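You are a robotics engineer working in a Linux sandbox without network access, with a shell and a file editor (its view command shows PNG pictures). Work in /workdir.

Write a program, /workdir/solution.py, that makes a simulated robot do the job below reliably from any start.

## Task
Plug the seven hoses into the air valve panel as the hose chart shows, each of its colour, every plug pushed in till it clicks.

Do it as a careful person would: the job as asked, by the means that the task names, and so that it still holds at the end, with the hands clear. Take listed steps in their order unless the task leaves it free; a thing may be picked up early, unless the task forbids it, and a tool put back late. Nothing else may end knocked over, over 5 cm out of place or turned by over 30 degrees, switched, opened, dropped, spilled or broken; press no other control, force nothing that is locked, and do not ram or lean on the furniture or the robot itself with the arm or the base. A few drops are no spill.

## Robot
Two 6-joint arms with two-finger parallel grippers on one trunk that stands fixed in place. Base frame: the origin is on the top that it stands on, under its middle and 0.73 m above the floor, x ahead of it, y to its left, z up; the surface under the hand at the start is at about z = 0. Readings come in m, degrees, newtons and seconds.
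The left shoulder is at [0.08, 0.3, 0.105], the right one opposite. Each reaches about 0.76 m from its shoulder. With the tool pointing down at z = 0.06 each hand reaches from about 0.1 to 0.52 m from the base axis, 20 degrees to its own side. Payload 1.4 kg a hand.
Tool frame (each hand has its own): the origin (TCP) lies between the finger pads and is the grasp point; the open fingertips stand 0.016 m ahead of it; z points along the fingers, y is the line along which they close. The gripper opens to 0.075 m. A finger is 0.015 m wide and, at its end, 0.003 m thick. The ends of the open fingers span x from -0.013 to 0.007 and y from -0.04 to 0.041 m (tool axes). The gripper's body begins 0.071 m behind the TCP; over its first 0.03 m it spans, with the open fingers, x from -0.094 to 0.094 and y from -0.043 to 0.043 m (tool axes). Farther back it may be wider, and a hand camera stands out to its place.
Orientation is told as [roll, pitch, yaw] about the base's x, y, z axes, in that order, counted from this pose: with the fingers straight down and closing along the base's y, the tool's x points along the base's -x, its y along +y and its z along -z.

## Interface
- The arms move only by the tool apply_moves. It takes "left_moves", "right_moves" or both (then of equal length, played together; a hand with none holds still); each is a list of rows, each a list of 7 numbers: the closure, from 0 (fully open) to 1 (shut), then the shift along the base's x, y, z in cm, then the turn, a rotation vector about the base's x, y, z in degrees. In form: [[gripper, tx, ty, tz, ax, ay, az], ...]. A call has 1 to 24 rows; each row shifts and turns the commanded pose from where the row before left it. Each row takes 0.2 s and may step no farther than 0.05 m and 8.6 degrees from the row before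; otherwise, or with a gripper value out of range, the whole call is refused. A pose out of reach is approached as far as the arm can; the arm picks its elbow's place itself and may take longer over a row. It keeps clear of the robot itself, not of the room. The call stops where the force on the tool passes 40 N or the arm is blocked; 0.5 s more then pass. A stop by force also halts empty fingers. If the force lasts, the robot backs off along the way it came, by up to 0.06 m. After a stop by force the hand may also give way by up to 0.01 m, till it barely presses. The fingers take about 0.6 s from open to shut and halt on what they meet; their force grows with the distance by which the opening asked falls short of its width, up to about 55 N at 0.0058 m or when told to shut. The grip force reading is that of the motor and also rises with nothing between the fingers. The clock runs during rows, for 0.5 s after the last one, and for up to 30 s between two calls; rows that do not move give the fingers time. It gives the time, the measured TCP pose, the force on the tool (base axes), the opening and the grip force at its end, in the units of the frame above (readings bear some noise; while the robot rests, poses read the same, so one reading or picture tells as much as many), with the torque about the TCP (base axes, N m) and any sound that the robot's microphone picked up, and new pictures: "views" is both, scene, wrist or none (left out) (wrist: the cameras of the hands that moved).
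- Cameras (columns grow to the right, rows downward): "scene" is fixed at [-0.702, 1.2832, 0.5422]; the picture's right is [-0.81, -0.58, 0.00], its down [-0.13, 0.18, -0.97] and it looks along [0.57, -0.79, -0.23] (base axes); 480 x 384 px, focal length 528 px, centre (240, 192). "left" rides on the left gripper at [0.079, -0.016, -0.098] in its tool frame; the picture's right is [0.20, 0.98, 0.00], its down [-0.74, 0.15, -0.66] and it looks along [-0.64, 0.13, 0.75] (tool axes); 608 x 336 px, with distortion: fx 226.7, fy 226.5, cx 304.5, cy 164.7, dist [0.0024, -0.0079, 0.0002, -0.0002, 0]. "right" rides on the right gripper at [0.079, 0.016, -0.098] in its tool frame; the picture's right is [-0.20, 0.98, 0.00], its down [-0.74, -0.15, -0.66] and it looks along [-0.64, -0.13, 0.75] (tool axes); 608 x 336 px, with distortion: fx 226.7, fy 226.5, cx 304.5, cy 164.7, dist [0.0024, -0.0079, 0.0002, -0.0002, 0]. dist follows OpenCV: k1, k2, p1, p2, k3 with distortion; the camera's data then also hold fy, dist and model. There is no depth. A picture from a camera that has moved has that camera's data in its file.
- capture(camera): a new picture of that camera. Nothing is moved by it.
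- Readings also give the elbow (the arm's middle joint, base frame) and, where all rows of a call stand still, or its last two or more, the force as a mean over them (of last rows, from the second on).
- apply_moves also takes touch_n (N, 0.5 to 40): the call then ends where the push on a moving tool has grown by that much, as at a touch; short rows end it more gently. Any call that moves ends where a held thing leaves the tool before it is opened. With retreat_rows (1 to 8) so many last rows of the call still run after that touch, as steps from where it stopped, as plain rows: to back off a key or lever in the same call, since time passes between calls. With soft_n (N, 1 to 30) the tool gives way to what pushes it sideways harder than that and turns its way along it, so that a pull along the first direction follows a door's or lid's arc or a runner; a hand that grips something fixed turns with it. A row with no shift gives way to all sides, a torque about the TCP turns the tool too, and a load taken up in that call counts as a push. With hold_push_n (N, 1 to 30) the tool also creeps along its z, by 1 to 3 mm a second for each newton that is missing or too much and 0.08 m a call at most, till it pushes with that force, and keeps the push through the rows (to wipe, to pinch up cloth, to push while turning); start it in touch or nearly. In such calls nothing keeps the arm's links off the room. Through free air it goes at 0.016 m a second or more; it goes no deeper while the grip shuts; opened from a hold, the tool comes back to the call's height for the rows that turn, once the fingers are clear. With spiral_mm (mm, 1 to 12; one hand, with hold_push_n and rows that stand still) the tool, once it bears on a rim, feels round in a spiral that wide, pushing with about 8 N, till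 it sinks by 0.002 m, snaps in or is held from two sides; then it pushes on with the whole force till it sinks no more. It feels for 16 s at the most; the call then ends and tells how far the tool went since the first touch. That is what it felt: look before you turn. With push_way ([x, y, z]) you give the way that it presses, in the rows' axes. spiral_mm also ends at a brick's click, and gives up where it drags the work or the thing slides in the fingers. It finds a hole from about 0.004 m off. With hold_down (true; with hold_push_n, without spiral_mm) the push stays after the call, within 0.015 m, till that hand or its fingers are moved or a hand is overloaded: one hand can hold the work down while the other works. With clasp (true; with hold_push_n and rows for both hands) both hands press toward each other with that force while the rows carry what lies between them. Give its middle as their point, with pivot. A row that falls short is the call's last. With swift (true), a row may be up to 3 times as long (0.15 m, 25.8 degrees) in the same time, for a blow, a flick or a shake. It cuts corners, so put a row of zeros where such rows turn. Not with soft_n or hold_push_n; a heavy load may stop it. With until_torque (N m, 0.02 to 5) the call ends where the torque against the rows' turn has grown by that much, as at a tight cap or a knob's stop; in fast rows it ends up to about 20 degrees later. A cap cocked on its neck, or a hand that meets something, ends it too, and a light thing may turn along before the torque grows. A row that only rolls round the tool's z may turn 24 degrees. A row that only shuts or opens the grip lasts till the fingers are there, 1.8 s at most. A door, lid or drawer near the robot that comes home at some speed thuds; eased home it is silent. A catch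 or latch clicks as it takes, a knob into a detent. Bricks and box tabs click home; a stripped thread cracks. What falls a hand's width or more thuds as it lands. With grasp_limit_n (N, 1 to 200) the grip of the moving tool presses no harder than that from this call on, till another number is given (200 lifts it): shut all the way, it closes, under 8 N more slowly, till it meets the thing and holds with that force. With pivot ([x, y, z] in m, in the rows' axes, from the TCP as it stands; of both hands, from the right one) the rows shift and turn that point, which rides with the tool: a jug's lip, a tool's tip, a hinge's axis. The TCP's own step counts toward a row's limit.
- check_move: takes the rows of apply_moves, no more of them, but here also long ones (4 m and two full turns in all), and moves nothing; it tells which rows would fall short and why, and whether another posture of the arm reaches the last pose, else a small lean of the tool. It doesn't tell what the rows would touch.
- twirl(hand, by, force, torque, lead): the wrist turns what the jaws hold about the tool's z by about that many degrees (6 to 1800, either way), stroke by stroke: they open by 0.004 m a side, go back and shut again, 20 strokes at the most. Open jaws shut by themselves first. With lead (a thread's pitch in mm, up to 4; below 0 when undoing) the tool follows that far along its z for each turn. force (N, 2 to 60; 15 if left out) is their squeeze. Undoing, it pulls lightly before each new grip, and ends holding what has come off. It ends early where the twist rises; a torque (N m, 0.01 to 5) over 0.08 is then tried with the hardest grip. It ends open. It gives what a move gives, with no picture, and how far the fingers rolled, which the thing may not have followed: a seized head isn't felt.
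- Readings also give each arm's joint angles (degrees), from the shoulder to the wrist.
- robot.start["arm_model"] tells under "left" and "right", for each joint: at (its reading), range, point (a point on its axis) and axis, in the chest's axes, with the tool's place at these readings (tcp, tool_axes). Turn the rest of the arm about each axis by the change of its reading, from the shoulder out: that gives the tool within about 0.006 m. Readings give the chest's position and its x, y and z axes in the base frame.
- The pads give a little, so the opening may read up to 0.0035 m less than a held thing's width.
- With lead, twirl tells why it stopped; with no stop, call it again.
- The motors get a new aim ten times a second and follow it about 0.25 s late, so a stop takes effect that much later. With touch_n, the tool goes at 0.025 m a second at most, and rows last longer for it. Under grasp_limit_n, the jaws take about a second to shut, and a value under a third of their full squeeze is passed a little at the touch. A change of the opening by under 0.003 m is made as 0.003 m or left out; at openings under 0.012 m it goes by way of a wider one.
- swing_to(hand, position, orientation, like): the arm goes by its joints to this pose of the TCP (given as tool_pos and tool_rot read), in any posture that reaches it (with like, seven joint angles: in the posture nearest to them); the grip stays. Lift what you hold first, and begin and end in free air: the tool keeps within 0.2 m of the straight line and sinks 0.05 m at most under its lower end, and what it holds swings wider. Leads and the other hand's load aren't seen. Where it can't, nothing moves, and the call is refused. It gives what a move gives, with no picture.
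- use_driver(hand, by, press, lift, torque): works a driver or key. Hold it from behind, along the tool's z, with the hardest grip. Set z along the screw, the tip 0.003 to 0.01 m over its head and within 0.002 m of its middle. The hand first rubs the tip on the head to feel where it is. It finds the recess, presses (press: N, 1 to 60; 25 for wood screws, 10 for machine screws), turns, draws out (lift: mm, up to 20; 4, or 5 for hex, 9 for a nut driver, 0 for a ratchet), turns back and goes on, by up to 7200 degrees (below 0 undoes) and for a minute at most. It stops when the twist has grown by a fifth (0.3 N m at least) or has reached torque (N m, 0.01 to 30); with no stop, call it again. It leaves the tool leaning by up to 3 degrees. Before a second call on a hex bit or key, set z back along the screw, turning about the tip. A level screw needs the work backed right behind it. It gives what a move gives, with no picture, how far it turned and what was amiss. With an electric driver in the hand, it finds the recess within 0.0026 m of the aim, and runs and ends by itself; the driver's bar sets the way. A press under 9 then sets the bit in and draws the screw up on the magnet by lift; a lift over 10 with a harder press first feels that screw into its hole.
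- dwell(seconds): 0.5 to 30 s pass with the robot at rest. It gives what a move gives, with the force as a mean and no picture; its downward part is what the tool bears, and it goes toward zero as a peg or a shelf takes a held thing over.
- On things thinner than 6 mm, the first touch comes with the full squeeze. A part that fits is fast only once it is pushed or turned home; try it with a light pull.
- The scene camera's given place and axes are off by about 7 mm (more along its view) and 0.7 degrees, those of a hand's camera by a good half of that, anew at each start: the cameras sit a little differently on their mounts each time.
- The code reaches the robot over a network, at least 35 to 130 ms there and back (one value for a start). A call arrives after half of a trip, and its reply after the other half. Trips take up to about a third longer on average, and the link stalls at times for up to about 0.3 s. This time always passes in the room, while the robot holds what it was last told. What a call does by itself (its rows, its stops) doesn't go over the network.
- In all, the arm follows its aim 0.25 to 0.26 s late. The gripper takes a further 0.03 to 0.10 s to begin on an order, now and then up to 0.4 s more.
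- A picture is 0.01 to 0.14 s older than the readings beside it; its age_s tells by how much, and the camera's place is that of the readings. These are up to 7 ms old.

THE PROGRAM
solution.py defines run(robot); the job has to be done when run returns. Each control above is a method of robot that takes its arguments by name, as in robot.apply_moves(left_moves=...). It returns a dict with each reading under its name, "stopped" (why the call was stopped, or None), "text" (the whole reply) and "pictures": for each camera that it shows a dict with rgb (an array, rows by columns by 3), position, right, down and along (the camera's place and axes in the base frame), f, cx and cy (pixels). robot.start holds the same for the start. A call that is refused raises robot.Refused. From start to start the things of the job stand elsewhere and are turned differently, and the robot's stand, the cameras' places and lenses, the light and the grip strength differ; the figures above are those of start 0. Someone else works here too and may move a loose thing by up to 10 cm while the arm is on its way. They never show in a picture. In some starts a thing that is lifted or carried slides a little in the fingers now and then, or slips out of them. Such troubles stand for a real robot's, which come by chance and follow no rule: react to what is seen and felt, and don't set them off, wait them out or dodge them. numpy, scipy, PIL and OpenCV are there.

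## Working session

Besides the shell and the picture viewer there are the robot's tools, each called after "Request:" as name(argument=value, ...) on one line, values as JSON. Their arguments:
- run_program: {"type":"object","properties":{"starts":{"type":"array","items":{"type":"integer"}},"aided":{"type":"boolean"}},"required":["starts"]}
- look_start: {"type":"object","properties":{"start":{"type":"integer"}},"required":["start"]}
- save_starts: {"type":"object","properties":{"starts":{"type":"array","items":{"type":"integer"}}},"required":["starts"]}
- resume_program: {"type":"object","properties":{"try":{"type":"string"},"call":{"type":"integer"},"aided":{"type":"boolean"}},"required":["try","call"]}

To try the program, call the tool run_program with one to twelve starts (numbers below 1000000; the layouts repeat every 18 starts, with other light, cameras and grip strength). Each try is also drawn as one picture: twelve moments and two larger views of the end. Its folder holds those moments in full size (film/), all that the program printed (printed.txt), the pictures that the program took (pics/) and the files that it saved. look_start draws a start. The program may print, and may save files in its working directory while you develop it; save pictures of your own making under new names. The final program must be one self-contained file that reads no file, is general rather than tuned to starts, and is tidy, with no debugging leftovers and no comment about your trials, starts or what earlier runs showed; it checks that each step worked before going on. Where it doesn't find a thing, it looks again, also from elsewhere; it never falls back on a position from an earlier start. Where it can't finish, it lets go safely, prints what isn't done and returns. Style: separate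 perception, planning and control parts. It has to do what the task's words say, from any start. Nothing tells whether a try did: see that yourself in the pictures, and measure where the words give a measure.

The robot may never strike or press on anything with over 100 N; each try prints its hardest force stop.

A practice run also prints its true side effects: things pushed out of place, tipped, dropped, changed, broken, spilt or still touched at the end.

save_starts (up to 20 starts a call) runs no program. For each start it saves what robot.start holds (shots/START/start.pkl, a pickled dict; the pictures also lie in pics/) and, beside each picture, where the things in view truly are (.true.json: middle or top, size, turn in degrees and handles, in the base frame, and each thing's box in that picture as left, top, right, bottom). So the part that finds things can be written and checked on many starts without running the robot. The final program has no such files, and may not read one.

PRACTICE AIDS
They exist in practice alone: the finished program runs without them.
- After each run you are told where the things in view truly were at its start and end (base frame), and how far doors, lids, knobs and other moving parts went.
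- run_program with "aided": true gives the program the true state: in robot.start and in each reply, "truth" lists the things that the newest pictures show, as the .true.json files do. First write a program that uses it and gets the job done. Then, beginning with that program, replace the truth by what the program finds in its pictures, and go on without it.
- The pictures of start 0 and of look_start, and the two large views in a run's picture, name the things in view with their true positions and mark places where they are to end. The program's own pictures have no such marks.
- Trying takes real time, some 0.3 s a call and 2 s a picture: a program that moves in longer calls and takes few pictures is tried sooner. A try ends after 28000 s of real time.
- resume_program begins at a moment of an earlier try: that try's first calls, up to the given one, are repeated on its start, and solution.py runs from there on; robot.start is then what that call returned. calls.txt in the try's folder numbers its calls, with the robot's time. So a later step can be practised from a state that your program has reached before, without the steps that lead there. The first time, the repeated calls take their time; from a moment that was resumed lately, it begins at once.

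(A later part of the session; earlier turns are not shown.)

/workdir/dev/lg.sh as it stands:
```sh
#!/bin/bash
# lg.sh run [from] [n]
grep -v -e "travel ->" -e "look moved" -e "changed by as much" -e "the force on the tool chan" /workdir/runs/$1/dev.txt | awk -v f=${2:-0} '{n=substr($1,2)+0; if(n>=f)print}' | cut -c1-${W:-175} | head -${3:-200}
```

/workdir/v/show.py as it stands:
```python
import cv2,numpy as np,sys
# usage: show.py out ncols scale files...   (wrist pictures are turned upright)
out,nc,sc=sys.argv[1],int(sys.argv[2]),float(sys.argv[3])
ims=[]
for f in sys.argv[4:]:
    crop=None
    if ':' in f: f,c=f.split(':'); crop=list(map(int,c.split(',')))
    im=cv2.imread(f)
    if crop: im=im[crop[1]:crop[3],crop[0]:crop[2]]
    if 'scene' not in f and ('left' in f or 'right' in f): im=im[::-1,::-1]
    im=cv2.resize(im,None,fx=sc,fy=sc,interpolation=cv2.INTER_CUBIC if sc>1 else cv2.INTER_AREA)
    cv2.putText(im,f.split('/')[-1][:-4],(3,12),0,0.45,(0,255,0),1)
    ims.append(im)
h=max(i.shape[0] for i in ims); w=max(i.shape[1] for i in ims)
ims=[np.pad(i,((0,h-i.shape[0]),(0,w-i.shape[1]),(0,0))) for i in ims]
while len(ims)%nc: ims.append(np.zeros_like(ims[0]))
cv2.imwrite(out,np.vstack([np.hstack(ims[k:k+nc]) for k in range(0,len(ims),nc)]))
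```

View /workdir/v/a.png

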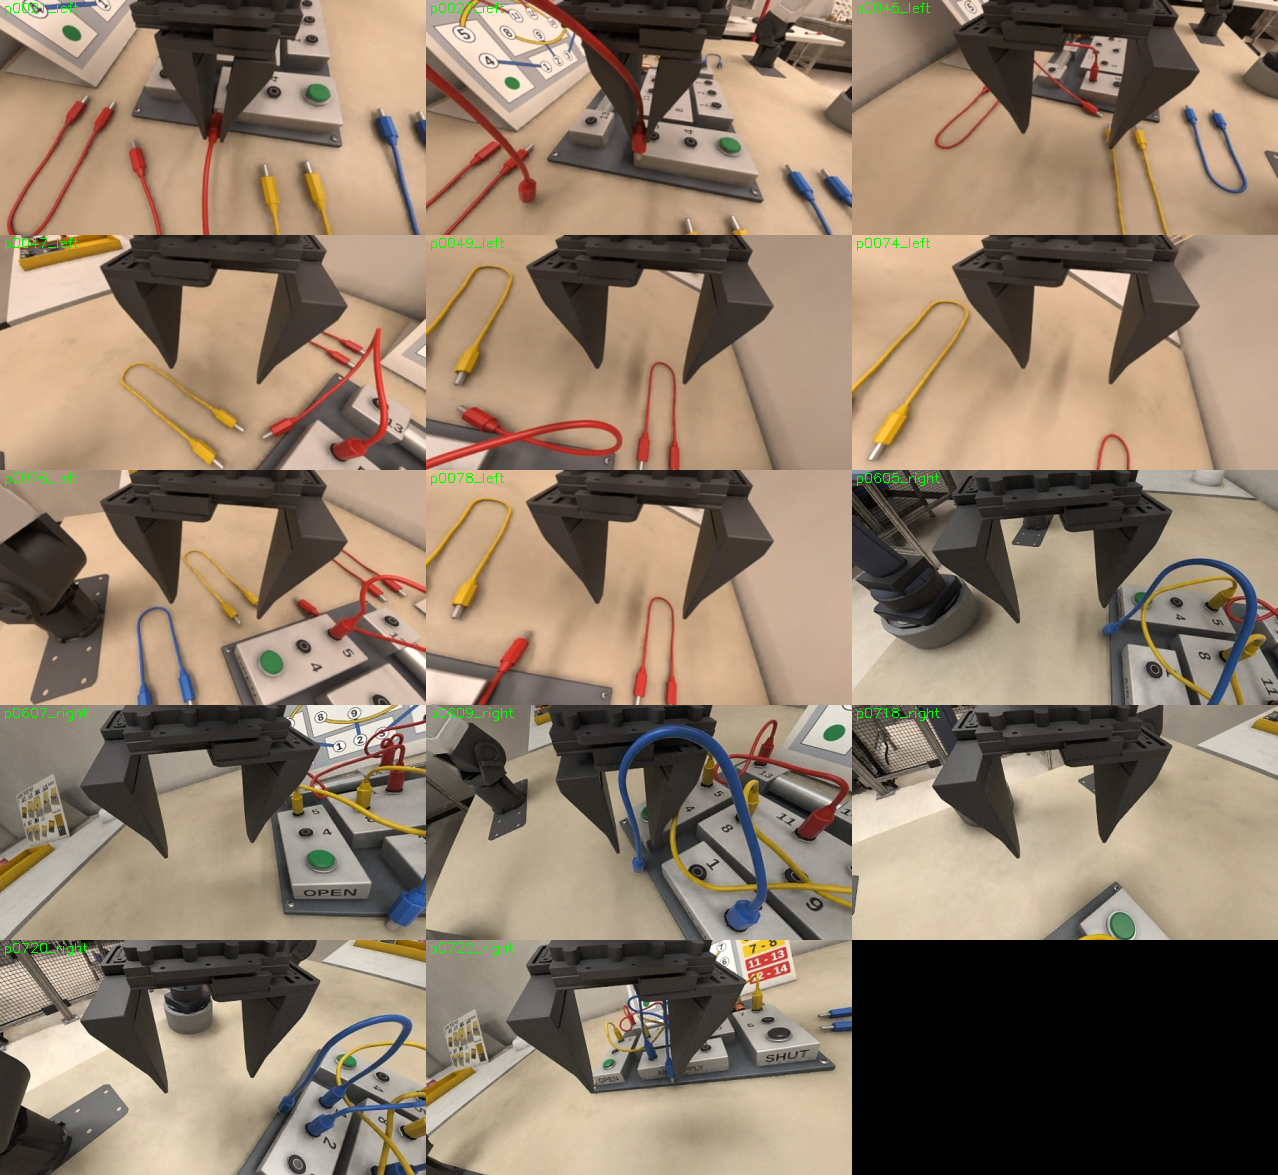

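```bash
cd /workdir; W=150 dev/lg.sh 033_start38 176 32; echo; W=150 dev/lg.sh 033_start38 253 30
```

```text
[176]  take -> p[-5.8 -0.  14.3] phi 160 along -7.2 w 12.0 (85.6s)
[176]  stand_up [-105.  -60.] sense 1 slope 40 end 70
[179]   measure_held -> p[-0.2  0.  12.3] phi 160 along -1.2 w 12.0  
[185]    UNCLEAR p[-0.1 -2.2 18.6] phi 94 along -8.1
[185]   measure_held -> p[ 1.4  0.  13. ] phi 70 along -2.7 w 11.9  
[185]  insert 1 [281.  60.  64.] h 30 lean 20 land [168. -56.  10.]
[188]    UNCLEAR p[ 0.2 -2.9 20. ] phi 89 along -9.6
[188]   measure_held -> p[ 1.4  0.  13. ] phi 70 along -2.7 w 11.9 | truth d[1. 0. 6.] tilt 94 (est 0) 
[191]   dip after 2 nudges from [-2.   6.2  6.6] to [-3.8  4.8 -6.8] tilt [-1.6 -2. ] F [0.8 0.2 0.4]
[193]    UNCLEAR p[ 1.8 -2.  14.7] phi 73 along -4.3
[193]   measure_held -> p[ 1.4  0.  13. ] phi 70 along -2.7 w 11.9 | truth d[1. 1. 6.] tilt 93 (est 1) 
[196]   dip after 2 nudges from [ 2.1 -3.3  6.8] to [ 0.3 -4.9 -6.4] tilt [-0.8 -4.2] F [-0.7 -0.4 -0.2]
[198]    UNCLEAR p[ 1.8 -2.2 14.6] phi 70 along -4.3
[198]   measure_held -> p[ 1.8 -2.2 14.6] phi 70 along -4.3 w 11.9 | truth d[-1.  3.  7.] tilt 93 (est 2) 
[201]   dip after 2 nudges from [5.1 3.3 5.2] to [ 3.3  1.3 -9.7] tilt [-1.2 -2.4] F [-0.9  0.   0.1]
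[203]    UNCLEAR p[-0.6 -4.1 18.7] phi 96 along -8.3
[203]   measure_held -> p[ 1.8 -2.2 14.6] phi 70 along -4.3 w 11.9 | truth d[-1.  3.  8.] tilt 94 (est 1) 
[205]   dip after 1 nudges from [-1.3  4.2  5.2] to [-1.7  2.9 -1.3] tilt [-2.  -0.9] F [0.6 0.  1.1]
[206]   see_pressed -> flex [0.4 0.  0.7] rot [ 0.1 -0.  -0.1] F [0.6 0.  1.1] (1.5s)
[206]    UNCLEAR p[-1.1 -2.6 15.3] phi 81 along -4.5
[206]   measure_held -> p[ 2.3 -2.1 13.8] phi 70 along -3.7 w 11.9 | truth d[0. 3. 8.] tilt 93 (est 2) 
[212]   dip after 3 nudges from [-0.   0.5  3.9] to [-0.5 -1.3 -7.5] tilt [-1.8 -2.8] F [-0.9 -1.2  0.6]
[213]   press -> (0.014, 20) tip [ -7.6 -12.4 -26.3] tilt [-1.9 -3.1] F [-1.3  0.5 21.5] w 11.9 (7.1s)
[214]   press -> (0.015, 27) tip [ -9.4 -14.7 -30.4] tilt [-2.2 -3.6] F [-0.5  1.4 26.3] w 11.9 (3.7s)
[215]   press -> (0.008, 3) tip [ -3.8  -7.9 -18.7] tilt [-1.2 -1.9] F [-0.4 -1.4 -2. ] w 11.9 (4.2s)
[216]    UNCLEAR p[ 4.1 -2.1 10.5] phi 99 along 0.4
[216]   measure_held -> p[ 2.3 -2.1 13.8] phi 70 along -3.7 w 11.9 | truth d[-0.  3.  7.] tilt 92 (est 2) 
[217]   press -> (0.015, 27) tip [-10.1 -15.7 -29. ] tilt [-2.5 -4.2] F [-2.7 -1.5 23.3] w 11.9 (15.6s)
[218]   press -> (0.013, 0) tip [ -4.1  -7.1 -23.8] tilt [-1.6 -2.1] F [-0.5 -0.5 -1.3] w 11.9 (3.5s)
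[219]   TROUBLE insert the plug did not click in socket 1
[219]  put_down [168. -56.  70.] h 90 lean 0
[225] plug_in ==== (Hose(colour='red', sockets=(12, 14)), None, 2.4000000000000004) sim 432 real 1168 pics 54

[253]  take -> p[-9.1 -0.  17. ] phi 143 along -11.6 w 11.8 (40.9s)
[253]  stand_up [-105. -131.] sense 1 slope 40 end 90
[255]   measure_held -> p[-2.7  0.  12.2] phi 143 along -3.6 w 11.8  
[261]   measure_held -> p[ 1.  -1.1 24.6] phi 88 along -14.1 w 11.8  
[261]  insert 6 [ 330. -114.   76.] h 46 lean 2 land [188. -33.  10.]
[265]   measure_held -> p[ 1.1 -1.1 24.5] phi 87 along -14.0 w 11.8 | truth d[-4. -2.  6.] tilt 2 (est 1) 
[268]   dip after 2 nudges from [-3.4  3.4  3.8] to [-5.9  3.1 -5.5] tilt [-4.1 -1.5] F [-1.5 -2.3 -0.2]
[270]   measure_held -> p[ 1.2 -1.2 24.5] phi 87 along -14.0 w 11.8 | truth d[-4. -2.  6.] tilt 1 (est 2) 
[274]   dip after 3 nudges from [ 4.  -2.6  6.1] to [ 1.8 -4.  -4.4] tilt [-3.2 -1.6] F [-0.5 -0.5  0.7]
[275]   see_pressed -> flex [0.2 1.4 0.6] rot [ 0.3 -0.1 -0. ] F [-0.5 -0.5  0.7] 
[275]   measure_held -> p[ 3.5 -0.7 20.7] phi 88 along -10.3 w 11.8 | truth d[-1.  1.  3.] tilt 1 (est 3) 
[279]   dip after 1 nudges from [ 0.8 -0.   3.9] to [-0.7 -1.2 -3.1] tilt [-3.  -0.2] F [-1.4 -2.   2.3]
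[280]   dip after 0 nudges from [-0.7 -1.2 -3.1] to [-0.4 -1.5 -3.6] tilt [-3.3 -0.3] F [-1.3 -1.8  6.8]
[281]   press -> (0.014, 20) tip [-3.4 -1.1 -9.9] tilt [-0.9 -0.6] F [ 0.4  1.8 31.9] w 11.8 (5.0s)
[282]   press -> (0.015, 27) tip [ -3.3  -1.3 -10.4] tilt [-1.  -0.7] F [-0.4  0.5 36.7] w 11.8 (2.7s)
[283]   press -> (0.008, 3) tip [-0.6 -0.3 -3.8] tilt [0.2 0. ] F [2.2 0.  8.1] w 11.8 (2.4s)
[284]   measure_held -> p[ 3.4 -0.8 20.7] phi 88 along -10.3 w 11.8 | truth d[-2. -1.  3.] tilt 1 (est 0) 
[285]   press -> (0.015, 27) tip [ 20.7  23.4 -37. ] tilt [2.2 3.5] F [ 0.3 -0.2 17.9] w 11.8 (14.2s)
[286]   press -> (0.013, 0) tip [ -1.8   3.2 -29. ] tilt [-2.3 -0.5] F [ 0.3  0.3 -1.8] w 11.8 (6.0s)
[287]   TROUBLE insert the plug did not click in socket 6
[287]  put_down [167. -55.  70.] h 90 lean 0
[293] plug_in ==== (Hose(colour='red', sockets=(12, 14)), None, 3.2) sim 544 real 1471 pics 74
[295]  survey -> [3, 5, 8] dot True (4.5s)
[296]  take left red [169. -60.   7.] ax[-3.4 -9.4 -0.1] sc 0.96 | p[-9.8  0.  14.3] phi 160 along -11.0 | tool [173. -46.  17.] h -110 lean 20
[299]   find_again -> True red [164. -62.   7.] ax[-2.8 -9.6 -0. ] sc 0.96 drop 0.0 err [ -0.7 -10.7 -28. ]  (1.6s)
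[302]   find_again -> True red [162. -66.   7.] ax[-2.8 -9.6  0.1] sc 0.96 drop 3.0 err [-2.5  5.7 -4.5]  
[306]   find_again -> True red [162. -67.   7.] ax[-3.3 -9.4  0.4] sc 0.96 drop 2.1 err [-0.9 -2.2 -4.7]  
[308]  take -> p[-11.6   0.   17.4] phi 162 along -13.7 w 12.3 (49.7s)
[308]  stand_up [-105.   60.] sense 1 slope 40 end 70
[311]   measure_held -> p[-11.6   0.   17.4] phi 162 along -13.7 w 12.5  
```

```bash
cd /workdir; W=150 dev/lg.sh 033_start38 620 34 | grep -v see_pressed; echo; W=150 dev/lg.sh 033_start38 687 26| grep -v see_pressed; for s in 36 38 46 52; do grep -h "HELD UP" runs/033_start$s/dev.txt | cut -c1-175; done
```

```text
[620]  take -> p[-12.5   0.   15.5] phi 180 along -13.0 w 11.9 (24.7s)
[620]  stand_up [-105.  -36.] sense 1 slope 25 end 70
[622]   measure_held -> p[-11.5   0.   15.5] phi 180 along -12.0 w 11.9 | truth d[-2.  1.  6.] tilt 66 (est 66) 
[628]    UNCLEAR p[-3.3  0.  19.5] phi 104 along -9.7
[628]   measure_held -> p[-3.3  0.  19.5] phi 104 along -9.7 w 11.9 | truth d[ 1.  1. 13.] tilt 113 (est 38) 
[628]  insert 8 [361.  86.  71.] h 165 lean 14 land None
[631]    UNCLEAR p[-2.3  0.  15.7] phi 104 along -5.7
[631]   measure_held -> p[-2.3  0.  15.7] phi 104 along -5.7 w 11.9 | truth d[-10.   4.   5.] tilt 75 (est 0) 
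[634]   dip after 2 nudges from [-0.7 -3.3  6.2] to [ -2.3  -5.1 -12.9] tilt [-1.9 -4.7] F [-1.7 -2.1 -0.1]
[636]   measure_held -> p[ 0.8 -1.3  9.1] phi 97 along 1.4 w 11.9 | truth d[-11.   2.  -2.] tilt 75 (est 7) 
[639]   dip after 2 nudges from [1.7 6.1 9.9] to [ 0.5  4.  -8.6] tilt [ 3.9 -4.9] F [-0.6 -1.8  0.2]
[641]    UNCLEAR p[ 0.9 -1.3  8.5] phi 98 along 2.0
[641]   measure_held -> p[ 0.9 -1.3  8.5] phi 98 along 2.0 w 11.9 | truth d[-12.   1.  -2.] tilt 76 (est 5) 
[643]   dip after 1 nudges from [-3.8  3.2 10.6] to [-4.   2.1  0.6] tilt [ 2.7 -2. ] F [0.5 0.8 0.6]
[644]   measure_held -> p[-0.2 -1.4  9.8] phi 108 along 0.4 w 11.9 | truth d[-11.   1.   0.] tilt 77 (est 6) 
[655]   dip after 8 nudges from [ 0.5 -0.3  1.1] to [ 0.8 -0.5 -0.1] tilt [-3.  1.] F [-0.7 -0.3  0.7]
[658]   dip after 1 nudges from [-0.3  0.6  4.9] to [-1.8 -0.6 -5.2] tilt [-3.8  0.7] F [-0.4 -1.6 -0.3]
[659]   press -> (0.014, 20) tip [ -9.6  -1.9 -19.8] tilt [-1.8 -0.5] F [ 0.8  0.6 19.9] w 11.8 (8.2s)
[660]   press -> (0.015, 27) tip [-10.6  -3.9 -22.5] tilt [-2.1 -0.8] F [ 0.3  1.7 26.6] w 11.8 (4.7s)
[661]   press -> (0.008, 3) tip [-6.2 -2.2 -9.1] tilt [-1.  -0.1] F [-2.3 -5.1 -0.9] w 11.8 (5.5s)
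[662]    UNCLEAR p[ 0.  -2.   9.9] phi 107 along 0.3
[662]   measure_held -> p[ 0.  -2.   9.9] phi 107 along 0.3 w 11.8 | truth d[-10.   1.  -2.] tilt 72 (est 0) 
[663]   press -> (0.015, 27) tip [-14.8  -3.9 -26.9] tilt [-2.5 -1.3] F [-2.4 -1.2 26.4] w 11.8 (19.0s)
[664]   press -> (0.013, 0) tip [ -2.6  -3.8 -16.9] tilt [-1.2 -0.2] F [-1.8 -3.7 -1.2] w 11.8 (5.0s)
[665]   TROUBLE insert the plug did not click in socket 8
[665]  put_down [ 150. -115.   70.] h 150 lean 0
[671] plug_in ==== (Hose(colour='yellow', sockets=(7, 8)), None, 1.2000000000000002) sim 1165 real 3186 pics 168
[676]   find_plugs -> 2 views: yellow [ 156. -113.   17.] ax[-9.3 -1.2 -3.4] sc 0.88; yellow [ 156. -113.   17.] ax[-9.3 -1.2 -3.4] sc 0.77; yellow [ 
[678]   find_plugs -> 3 views: yellow [ 155. -112.   15.] ax[-9.4 -1.  -3.4] sc 0.82; yellow [ 156. -113.   16.] ax[-9.5 -1.5 -2.8] sc 0.63; yellow [3
[678]  scan -> yellow [ 155. -112.   15.] ax[-9.4 -1.  -3.4] sc 0.82| truth d[-0. -1. -3.] tilt 69 (est 70) (23.1s)
[679]  take left yellow [ 155. -112.   15.] ax[-9.4 -1.  -3.4] sc 0.82 | p[-9.  0. 16.] phi 150 along -11.0 | tool [ 167. -111.   29.] h -173 lean 10
[682]   find_again -> True yellow [ 154. -116.   15.] ax[-9.5 -1.1 -2.9] sc 0.82 drop 0.0 err [  4.   -4.8 -44.6] | truth d[ 1.  3. -3.] tilt 69 (est 
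[685]   find_again -> True yellow [ 151. -117.   14.] ax[-9.5 -1.1 -2.9] sc 0.82 drop 0.0 err [-2.1 -2.   0.2] | truth d[ 3.  4. -2.] tilt 69 (est 73)

[687]  take -> p[-10.7   0.   15.1] phi 150 along -12.0 w 11.9 (31.4s)
[687]  stand_up [-105.  -12.] sense 1 slope 40 end 90
[690]   measure_held -> p[-10.7   0.   15.1] phi 150 along -12.0 w 11.9 | truth d[-2.  1.  3.] tilt 48 (est 50) 
[696]   measure_held -> p[ 0.6 -0.7  9.7] phi 96 along 0.8 w 11.8 | truth d[ 2.  1. -4.] tilt 4 (est 5) 
[696]  insert 8 [363.  87.  61.] h 74 lean 6 land None
[698]   measure_held -> p[ 0.5 -0.7  9.6] phi 96 along 0.9 w 11.8 | truth d[-0.  3. -5.] tilt 2 (est 2) 
[701]   dip after 2 nudges from [-5.5  1.   3.8] to [-4.8  0.6  3. ] tilt [-2.9  0.8] F [-3.8  0.7  6.4]
[702]   measure_held -> p[-2.  -0.3 13.4] phi 95 along -3.1 w 11.8 | truth d[-1. -0.  0.] tilt 2 (est 3) 
[708]   dip after 3 nudges from [0.8 0.1 4.1] to [-0.4  0.  -2.1] tilt [-2.9 -0.5] F [-0.9 -2.1  1.7]
[709]   dip after 0 nudges from [-0.4  0.  -2.1] to [-0.4 -0.2 -4.9] tilt [-3.5 -0.5] F [-3.1  0.6  6. ]
[710]   press -> (0.014, 20) tip [ -2.9   1.4 -18.8] tilt [-1.8  0.7] F [-1.1 -0.2 28.1] w 11.8 (11.9s)
[711]   press -> (0.015, 27) tip [ -3.3   1.8 -19.7] tilt [-1.8  0.8] F [-1.1  0.7 37.4] w 11.8 (6.4s)
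[712]   press -> (0.008, 3) tip [ -1.   -0.7 -11.3] tilt [-0.6  0. ] F [-2.  -1.2  4.3] w 11.8 (6.6s)
[713]    UNCLEAR p[-1.1  0.3 14.8] phi 88 along -4.2
[713]   measure_held -> p[-2.  -0.3 13.4] phi 95 along -3.1 w 11.8 | truth d[-0.  1. -1.] tilt 1 (est 0) 
[714]   press -> (0.015, 27) tip [ -1.6   3.7 -19.1] tilt [-1.1  1.9] F [-3.2 -0.6 31.1] w 11.8 (20.7s)
[715]   press -> (0.013, 0) tip [  1.    0.2 -10.7] tilt [-0.5  0. ] F [-3.2 -1.5  1.8] w 11.8 (7.9s)
[716]   TROUBLE insert the plug did not click in socket 8
[716]  put_down [158. -57.  70.] h -150 lean 0
[724] plug_in ==== (Hose(colour='yellow', sockets=(7, 8)), None, 1.6) sim 1270 real 3537 pics 179
[728]   find_plugs -> 2 views: yellow [221. -75.   9.] ax[ 9.8 -1.2  1.4] sc 0.91; yellow [344. -81.  76.] ax[-6.5  5.7 -5.1] sc 0.63 (1.7s)
[728]  scan -> yellow [221. -75.   9.] ax[ 9.8 -1.2  1.4] sc 0.91| truth d[-1.  1. -2.] tilt 97 (est 82) (12.8s)
[728]  take left yellow [221. -75.   9.] ax[ 9.8 -1.2  1.4] sc 0.91 | p[11.3  0.  12.4] phi 10 along -11.0 | tool [207. -73.  17.] h 173 lean 18
[731]   find_again -> True yellow [221. -79.  10.] ax[ 9.8 -1.2  1.4] sc 0.91 drop 0.0 err [  1.   -2.5 -49.6] | truth d[-1.  5. -2.] tilt 97 (est 82)
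[734]   find_again -> True yellow [222. -78.  10.] ax[ 9.8 -1.1  1.4] sc 0.91 drop 4.7 err [ 0.7  3.  -4.5] | truth d[-1.  4. -2.] tilt 97 (est 82) 
[355]     HELD UP q [11.9 60.5 25.4 77.1 82.7 24.1] goal [12.1 57.3 34.4 71.3 82.1 24.4] from [ 21.5  27.9  71.   57.8  88.5 -76.2] 16 "time_s: 649.3\nleft_tool_pos: [0.561, 0
[743]     HELD UP q [ 60.1  36.7  62.2  80.3  92.6 -76. ] goal [ 60.4  36.9  61.5  79.5  93.3 -85.8] from [59.4 23.7 78.8 72.1 97.9 63.4] 26 "time_s: 1315.1\nleft_tool_pos: [0
[132]    HELD UP q [ 23.7  -2.4 120.1  57.   73.9 -67.2] goal [ 20.2  -4.1 122.3  56.4  69.5 -69.9] from [ 35.1  11.  115.7  63.6 100.  -55.3] 21 "time_s: 258.5\nleft_tool_pos
[314]    HELD UP q [ 49.8   0.4 117.5  46.6 106.1  47.2] goal [ 50.    0.5 117.5  50.7 103.2  46.9] from [37.5 26.8 95.9 76.9 74.7 34.2] 21 "time_s: 595.9\nleft_tool_pos: [0.2
[1222]     HELD UP q [ 44.1  54.8  47.3  57.4  90.  -23. ] goal [ 44.3  53.5  49.3  63.5  90.5 -22.7] from [ 44.4  52.9  50.4  64.5  90.6 -22.7] 2 "time_s: 1976.5\nleft_tool_p
[247]     HELD UP q [ -39.4   28.1   76.9   69.5   71.4 -101.8] goal [ -42.2   28.9   74.3   59.8   81.1 -103.7] from [ -18.2   13.6   83.2   76.9   79.2 -106.9] 8 "time_s: 39
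[400]     HELD UP q [-32.7  49.   40.8  80.7  79.5 -27.1] goal [-36.5  49.9  37.7  70.1  89.  -31. ] from [ -13.9   16.6   84.4   74.2   91.3 -101.8] 17 "time_s: 607.3\nleft_t
[401]     HELD UP q [-37.6  34.2  72.8  70.4  68.7 -99. ] goal [-31.1  35.7  69.7  72.2  90.8 -90.1] from [-32.6  47.5  44.   79.7  80.8 -34.1] 9 "time_s: 610.3\nleft_tool_pos
[429]     HELD UP q [-53.7  20.4  82.5  83.5  77.3  17.3] goal [-57.8  19.8  82.1  75.6  90.6  13.4] from [ -13.5   11.3   86.    74.9   88.6 -102. ] 21 "time_s: 662.6\nleft_t
[430]     HELD UP q [-46.3  15.1 102.2  57.9  87.6  12.9] goal [-45.2  18.7  94.8  64.   90.7  15.8] from [-49.5  19.2  85.8  77.1  84.   16.6] 3 "time_s: 664.6\nleft_tool_pos
```

```bash
cd /workdir; a=runs/033_start38; b=runs/033_start46; W=150 dev/lg.sh 033_start46 895 16 | grep -v see_pressed;  python3 v/show.py v/a.png 3 0.7 $a/p0179_*.jpg $a/p0185_*.jpg $a/p0188_*.jpg $a/p0622_*.jpg $a/p0628_*.jpg $a/p0631_*.jpg $a/p0698_*.jpg $a/p0713_*.jpg  $(ls $a/p090[2-9]_*.jpg $a/p091[0-2]_*.jpg| head -3) $(ls $b/p090[0-9]_*.jpg $b/p091[0-7]_*.jpg | tail -2) $(ls $b/p13[34]*.jpg | tail -2)
```

```text
[895]  take -> p[-9.3 -0.  14.2] phi 163 along -10.5 w 11.7 (21.5s)
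[895]  stand_up [-105.  108.] sense 1 slope 25 end 90
[897]   measure_held -> p[-7.4  0.  13.7] phi 163 along -8.5 w 11.9 | truth d[ 2. -2. -1.] tilt 67 (est 66) 
[903]   measure_held -> p[-0.7 -0.1 18.5] phi 98 along -8.1 w 11.6 | truth d[ 0. -2.  1.] tilt 9 (est 8) 
[903]  insert 1 [ 281. -234.   70.] h 104 lean 8 land None
[905]   measure_held -> p[-0.7  0.4 18.3] phi 99 along -7.9 w 11.6 | truth d[ 2. -2.  0.] tilt 1 (est 1) 
[907]   dip after 1 nudges from [-2.2  0.   7.7] to [-5.2 -1.3 -0.5] tilt [-4.5 -1.9] F [-1.2 -0.2  5.8]
[908]   measure_held -> p[-0.5  0.4 18. ] phi 98 along -7.5 w 11.6 | truth d[ 2. -1. -0.] tilt 4 (est 6) 
[913]   dip after 2 nudges from [0.6 0.9 4.1] to [-1.3 -0.8 -3.4] tilt [-5.1 -3.3] F [-0.9  0.2  4.4]
[914]   press -> (0.014, 20) tip [ -4.   -0.2 -16.4] tilt [-0.6 -0.3] F [ 0.3  1.9 23.8] w 11.6 (9.2s)
[915]    > heard: snap
[915]   press -> (0.015, 27) tip [ -5.2   0.3 -18.9] tilt [-0.6 -0.3] F [-1.4  1.2 30.5] w 11.7 (3.3s)
[916]   press -> (0.013, 0) tip [ -1.1  -1.6 -11.1] tilt [ 1.  -0.4] F [ 0.6  0.  -0.8] w 11.7 (4.6s)
[918]  insert -> True (73.3s)
[918] plug_in ==== (Hose(colour='blue', sockets=(3, 6)), None, 0.0) sim 1485 real 3375 pics 302
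```

View /workdir/v/a.png

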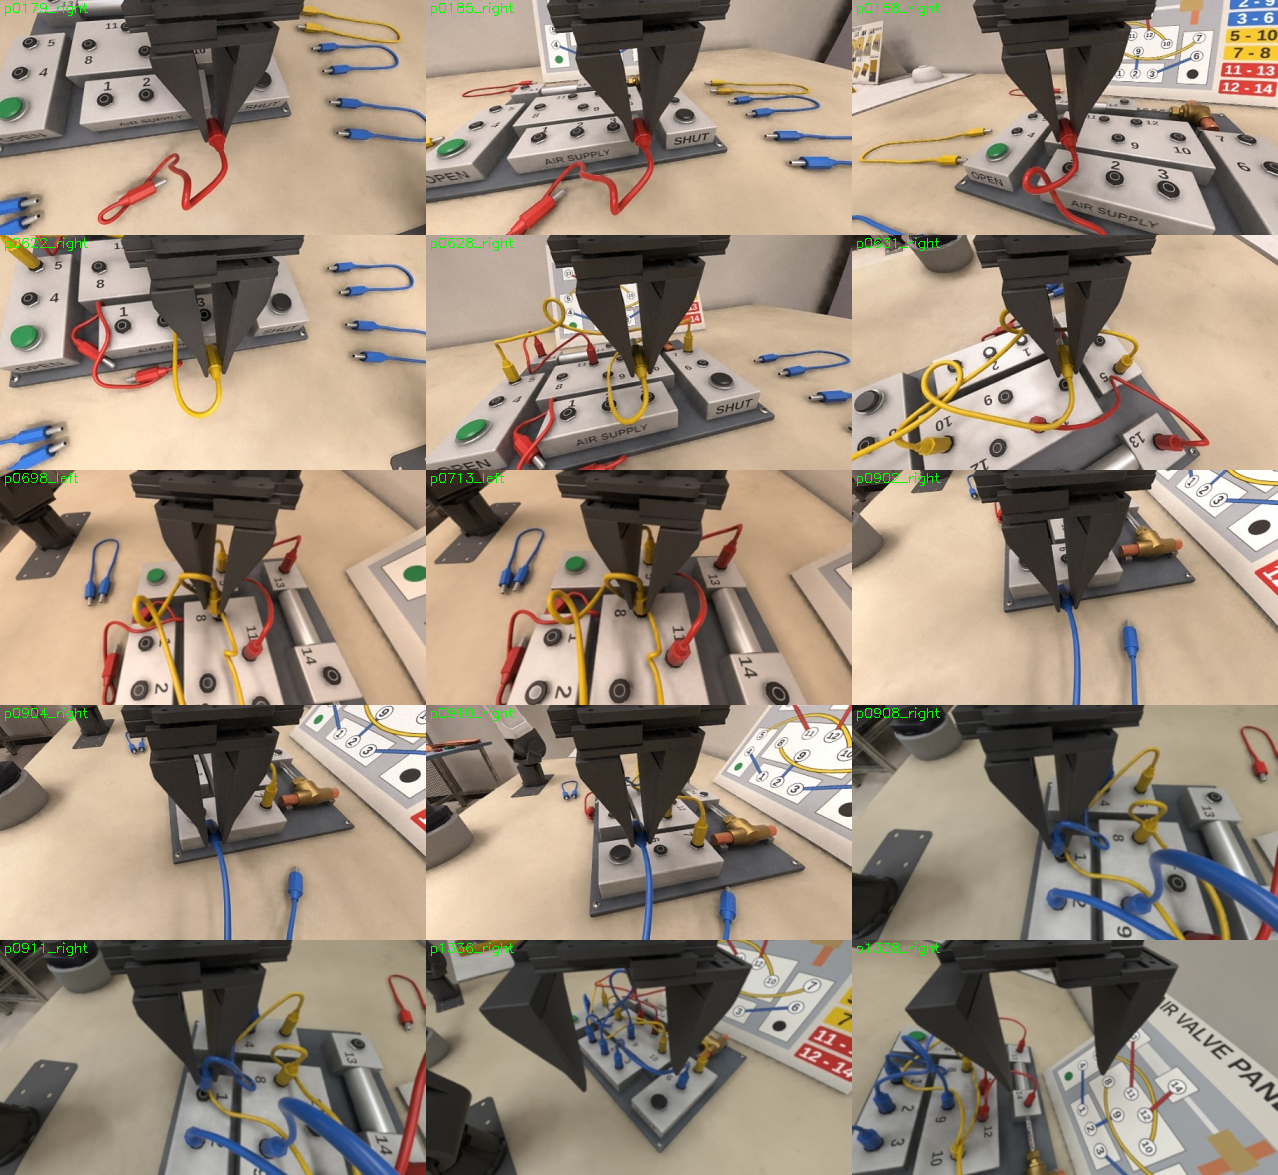

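```bash
cd /workdir; cat > dev/st1.py <<'E'
import re,sys,glob
for run in sys.argv[1:]:
    L=open(f'/workdir/runs/{run}/dev.txt').read().split('\n'); print(run)
    out=[]
    for i,l in enumerate(L):
        if re.search(r'stand_up \[',l):
            n=l.split()[0]; head=re.sub(r'\s+',' ',l.split('stand_up')[1]).replace('sense ','').replace('slope ','').replace(' end ','>').replace('.','')
            ms=[]
            for m in L[i+1:i+16]:
                if re.search(r'\] +(stand_up \[|insert \d|put_down|plug_in =)',m): break
                g=re.search(r'measure_held -> p\[([^]]*)\] phi (-?\d+) along (\S+) w (\S+)(?:.*truth d\[([^]]*)\] tilt (\d+) \(est (\d+)\))?',m)
                if g:
                    d=g[5] and [int(float(x)) for x in g[5].split()]
                    ms.append('%s/%s w%s%s'%(g[2],g[3],g[4],' d%s t%s/%s'%(','.join(map(str,d)),g[6],g[7]) if d and max(map(abs,d))<20 else ''))
                if 'TROUBLE' in m or 'left the tool' in m: ms.append('!!'+m.split()[-1])
            print(' ',n,head,'|',' -> '.join(ms))
E
python3 dev/st1.py 033_start38 033_start52; for s in 36 38 46 52; do grep -h -A3 "heard: snap" runs/033_start$s/dev.txt | grep "(0.013, 0)" | sed -E 's/.*tip \[ *[-0-9.]+ +[-0-9.]+ +([-0-9.]+) *\].*/\1/' | tr '\n' ' '; echo; done
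```

```text
033_start38
  [19]  [ 20 162] 1 25>80 | 170/-8.9 w11.9 d-1,-1,-1 t66/65 -> 79/-9.9 w11.8
  [85]  [ 80 144] 1 25>80 | 171/-9.0 w12.6 d-1,-2,-2 t62/65 -> !!fingers
  [126]  [-74 162] 1 25>70 | 170/-9.4 w11.8 -> !!comma -> !!one" -> !!up
  [176]  [-105 -60] 1 40>70 | 160/-1.2 w12.0 -> 70/-2.7 w11.9
  [253]  [-105 -131] 1 40>90 | 143/-3.6 w11.8 -> 88/-14.1 w11.8
  [308]  [-105 60] 1 40>70 | 162/-13.7 w12.5 -> !!comma -> !!tool" -> !!up
  [323]  [ 80 144] -1 25>80 | 0/-7.5 w12.0 -> 83/-7.2 w11.8
  [373]  [ 20 162] -1 25>80 | -3/-10.3 w11.9 -> 65/-10.2 w11.8
  [414]  [ -3 162] 1 25>80 | 170/-8.0 w11.9 d0,-2,-2 t65/65 -> 79/-9.7 w11.8 d0,1,1 t0/1
  [456]  [-105 12] 1 25>80 | 170/-7.3 w11.8 d3,0,-4 t65/65 -> 84/-8.7 w11.8 d0,0,0 t5/4
  [464]  [-105 12] 1 70>70 | 82/-8.6 w11.8 d0,1,0 t21/18 -> 75/-8.9 w11.8 d-1,0,0 t7/5
  [501]  [ 20 -162] 1 25>80 | 170/-10.1 w11.8 d0,1,0 t66/65 -> 80/-8.9 w11.8 d0,0,1 t2/1
  [580]  [ -3 -162] 1 25>80 | 170/-8.1 w12.0 d0,2,-1 t67/66 -> 80/-12.0 w11.8 d-1,-1,2 t2/1
  [620]  [-105 -36] 1 25>70 | 180/-12.0 w11.9 d-2,1,6 t66/66 -> 104/-9.7 w11.9 d1,1,13 t113/38
  [687]  [-105 -12] 1 40>90 | 150/-12.0 w11.9 d-2,1,3 t48/50 -> 96/0.8 w11.8 d2,1,-4 t4/5
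  [736]  [ -27 -162] -1 40>60 | 11/-9.3 w11.8 d-2,0,-5 t49/50 -> 43/-9.1 w11.8 d0,1,-3 t15/16
  [745]  [ -27 -162] -1 70>60 | 43/-8.1 w11.8 d1,1,-3 t18/20 -> 44/-8.5 w11.8 d1,1,-3 t15/16
  [753]  [ -27 -162] -1 70>60 | 44/-7.5 w11.8 d1,0,-3 t20/20 -> 43/-8.5 w11.8 d0,0,-2 t15/16
  [802]  [ -97 -162] 1 25>80 | 171/-9.2 w11.8 d1,3,-2 t65/65 -> 74/-9.5 w11.8 d-2,0,1 t7/6
  [825]  [-105 -60] 1 25>80 | 171/-9.5 w11.8 d1,1,-1 t66/66 -> 78/-8.1 w11.8 d-1,0,0 t1/2
  [868]  [-105 -60] 1 40>90 | 152/-10.0 w11.9 d0,0,1 t50/51 -> 91/-3.7 w11.8 d1,0,-2 t1/1
  [900]  [ -50 -162] 1 25>80 | 126/-12.3 w11.9 d1,5,7 t64/31
  [902]  [ -74 -162] 1 55>80 | 126/-10.3 w11.9 d0,6,6 t68/35 -> 114/-11.8 w11.8 d0,3,10 t83/39
  [910]  [ -74 -162] 1 55>80 | 114/-12.8 w11.8 d0,3,10 t78/35 -> 114/-13.9 w11.8 d0,2,11 t81/37
  [918]  [ -74 -162] 1 55>80 | 114/-13.9 w11.8 d0,2,11 t79/35 -> 114/-15.0 w11.8 d0,1,12 t82/37
  [926]  [ -74 -162] 1 55>80 | 114/-15.0 w11.8 d1,1,12 t80/35 -> 114/-16.0 w11.8 d0,1,12 t82/37
  [934]  [ -74 -162] 1 55>80 | 114/-16.0 w11.8 d0,1,13 t79/35 -> 114/-16.0 w11.8 d0,0,12 t82/37
  [957]  [-105 60] 1 25>80 | 161/-6.5 w11.8 d4,1,-4 t65/66 -> 79/-11.9 w11.8 d0,0,1 t2/2
  [1019]  [-105 108] 1 25>80 | 167/-8.0 w11.9 d2,0,-1 t62/66 -> 80/-6.0 w11.9 d1,0,3 t16/2
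  [1030]  [-105 131] 1 70>70 | 103/-5.0 w11.9 d-3,1,2 t14/20 -> 83/-6.3 w11.9 d-3,-1,3 t15/13
  [1107]  [-105 -108] 1 25>80 | 161/-11.4 w11.8 d0,0,-1 t67/65 -> 77/-10.1 w11.8 d0,-1,0 t1/2
  [1146]  [-105 -60] 1 25>80 | 170/-10.8 w11.9 d1,0,-2 t66/66 -> 77/-9.1 w11.8 d1,0,-1 t3/4
  [1187]  [-105 -108] 1 25>70 | 128/-10.2 w12.3 d1,0,4 t65/48 -> 63/-7.6 w11.8 d-2,-1,1 t1/5
033_start52
  [20]  [ 20 162] -1 25>80 | 1/-7.1 w11.8 -> 69/-6.4 w11.8
  [108]  [109 144] -1 25>80 | 10/-8.4 w11.8 -> 85/-9.4 w11.8
  [221]  [-105 -36] 1 25>80 | 181/-10.4 w11.8 -> 109/-13.0 w11.9
  [230]  [-105 131] 1 70>80 | 109/-10.0 w11.8 -> 109/-8.0 w11.8
  [238]  [ 94 144] 1 70>80 | 109/-8.0 w11.9 -> 80/-7.3 w11.9
  [321]  [ 94 144] -1 25>80 | 17/-10.0 w11.8 -> !!out
  [390]  [ 94 144] 1 25>90 | 167/-11.0 w11.9 -> 87/-9.3 w11.8
  [419]  [ 94 144] 1 25>90 | 169/-15.8 w12.9 -> 90/-23.3 w11.8
  [465]  [ 20 162] -1 25>80 | 1/-8.8 w11.8 d6,-1,0 t67/65 -> 62/-9.7 w11.8 d4,1,0 t14/17
  [504]  [-97 162] -1 25>80 | -0/-11.3 w11.8 d4,4,-3 t68/65 -> 79/-12.8 w11.8 d4,3,-1 t1/1
  [542]  [ -27 -162] -1 25>80 | -0/-8.2 w11.8 d-2,4,-3 t66/66 -> 63/-9.1 w11.8 d-3,2,0 t14/16
  [624]  [-105 -60] 1 25>80 | 170/-8.9 w11.9 d1,4,-1 t65/66 -> 80/-8.4 w11.8 d4,4,3 t19/1
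  [635]  [-105 -36] 1 55>80 | 103/-1.4 w11.8 d4,4,-3 t34/38 -> 80/-1.4 w11.8 d4,4,-3 t17/1
  [672]  [ -74 -162] -1 25>80 | 1/-8.1 w11.8 d-2,6,-2 t62/65 -> 67/-9.1 w11.8 d-2,5,-1 t11/13
  [717]  [-105 -60] 1 25>80 | 160/-11.9 w11.9 d-2,4,3 t66/65 -> 77/-8.8 w11.8 d-1,4,1 t1/2
  [750]  [-74 162] -1 25>80 | 0/-8.8 w11.8 d6,1,-2 t65/66 -> 65/-9.8 w11.8 d5,3,1 t11/14
  [809]  [-97 162] -1 40>80 | 32/-12.6 w12.5 d5,5,-2 t52/47 -> 88/-11.7 w11.8 d4,5,-3 t5/7
  [846]  [ 94 144] -1 25>80 | 0/-9.6 w11.8 d5,-1,0 t66/65 -> 60/-9.2 w11.8 d4,0,1 t15/19
  [893]  [-105 -131] 1 25>80 | 170/-7.6 w12.6 d2,5,-2 t69/66 -> 103/0.2 w12.3 d0,4,-3 t14/21
  [901]  [-105 -131] 1 70>80 | 103/1.2 w12.3 d1,4,-3 t13/20 -> 103/0.2 w12.2 d-1,4,-3 t14/23
  [909]  [-105 -131] 1 70>80 | 103/1.2 w12.2 d0,5,-4 t11/20 -> 80/1.2 w11.8 d-2,4,-4 t2/1
-13.8 -14.7 -14.8 -13.4 -14.2 -13.8 -14.5 -13.7 -13.6 -14.3 -14.3 -14. -13.9 -12.8 -14.1 -12.8 -13.9 -13.9 
-14.1 -14.5 -13.7 -14. -13.9 -14. -14.6 -14.2 -14. -14.2 -13.1 -13.6 -12.6 -13.7 
-13.3 -14.4 -14.8 -13.8 -13.8 -13.8 -14.4 -13.6 -9.9 -13.5 -11.1 -12.6 -13. -12.3 -13.5 -14. 
-13.7 -13.5 -12.8 -13.2 -13.2 -13.2 -12.2 -12.7 -13.8 -12.5 -13.7 -13.2 -13. -13.3 -13.1 
```

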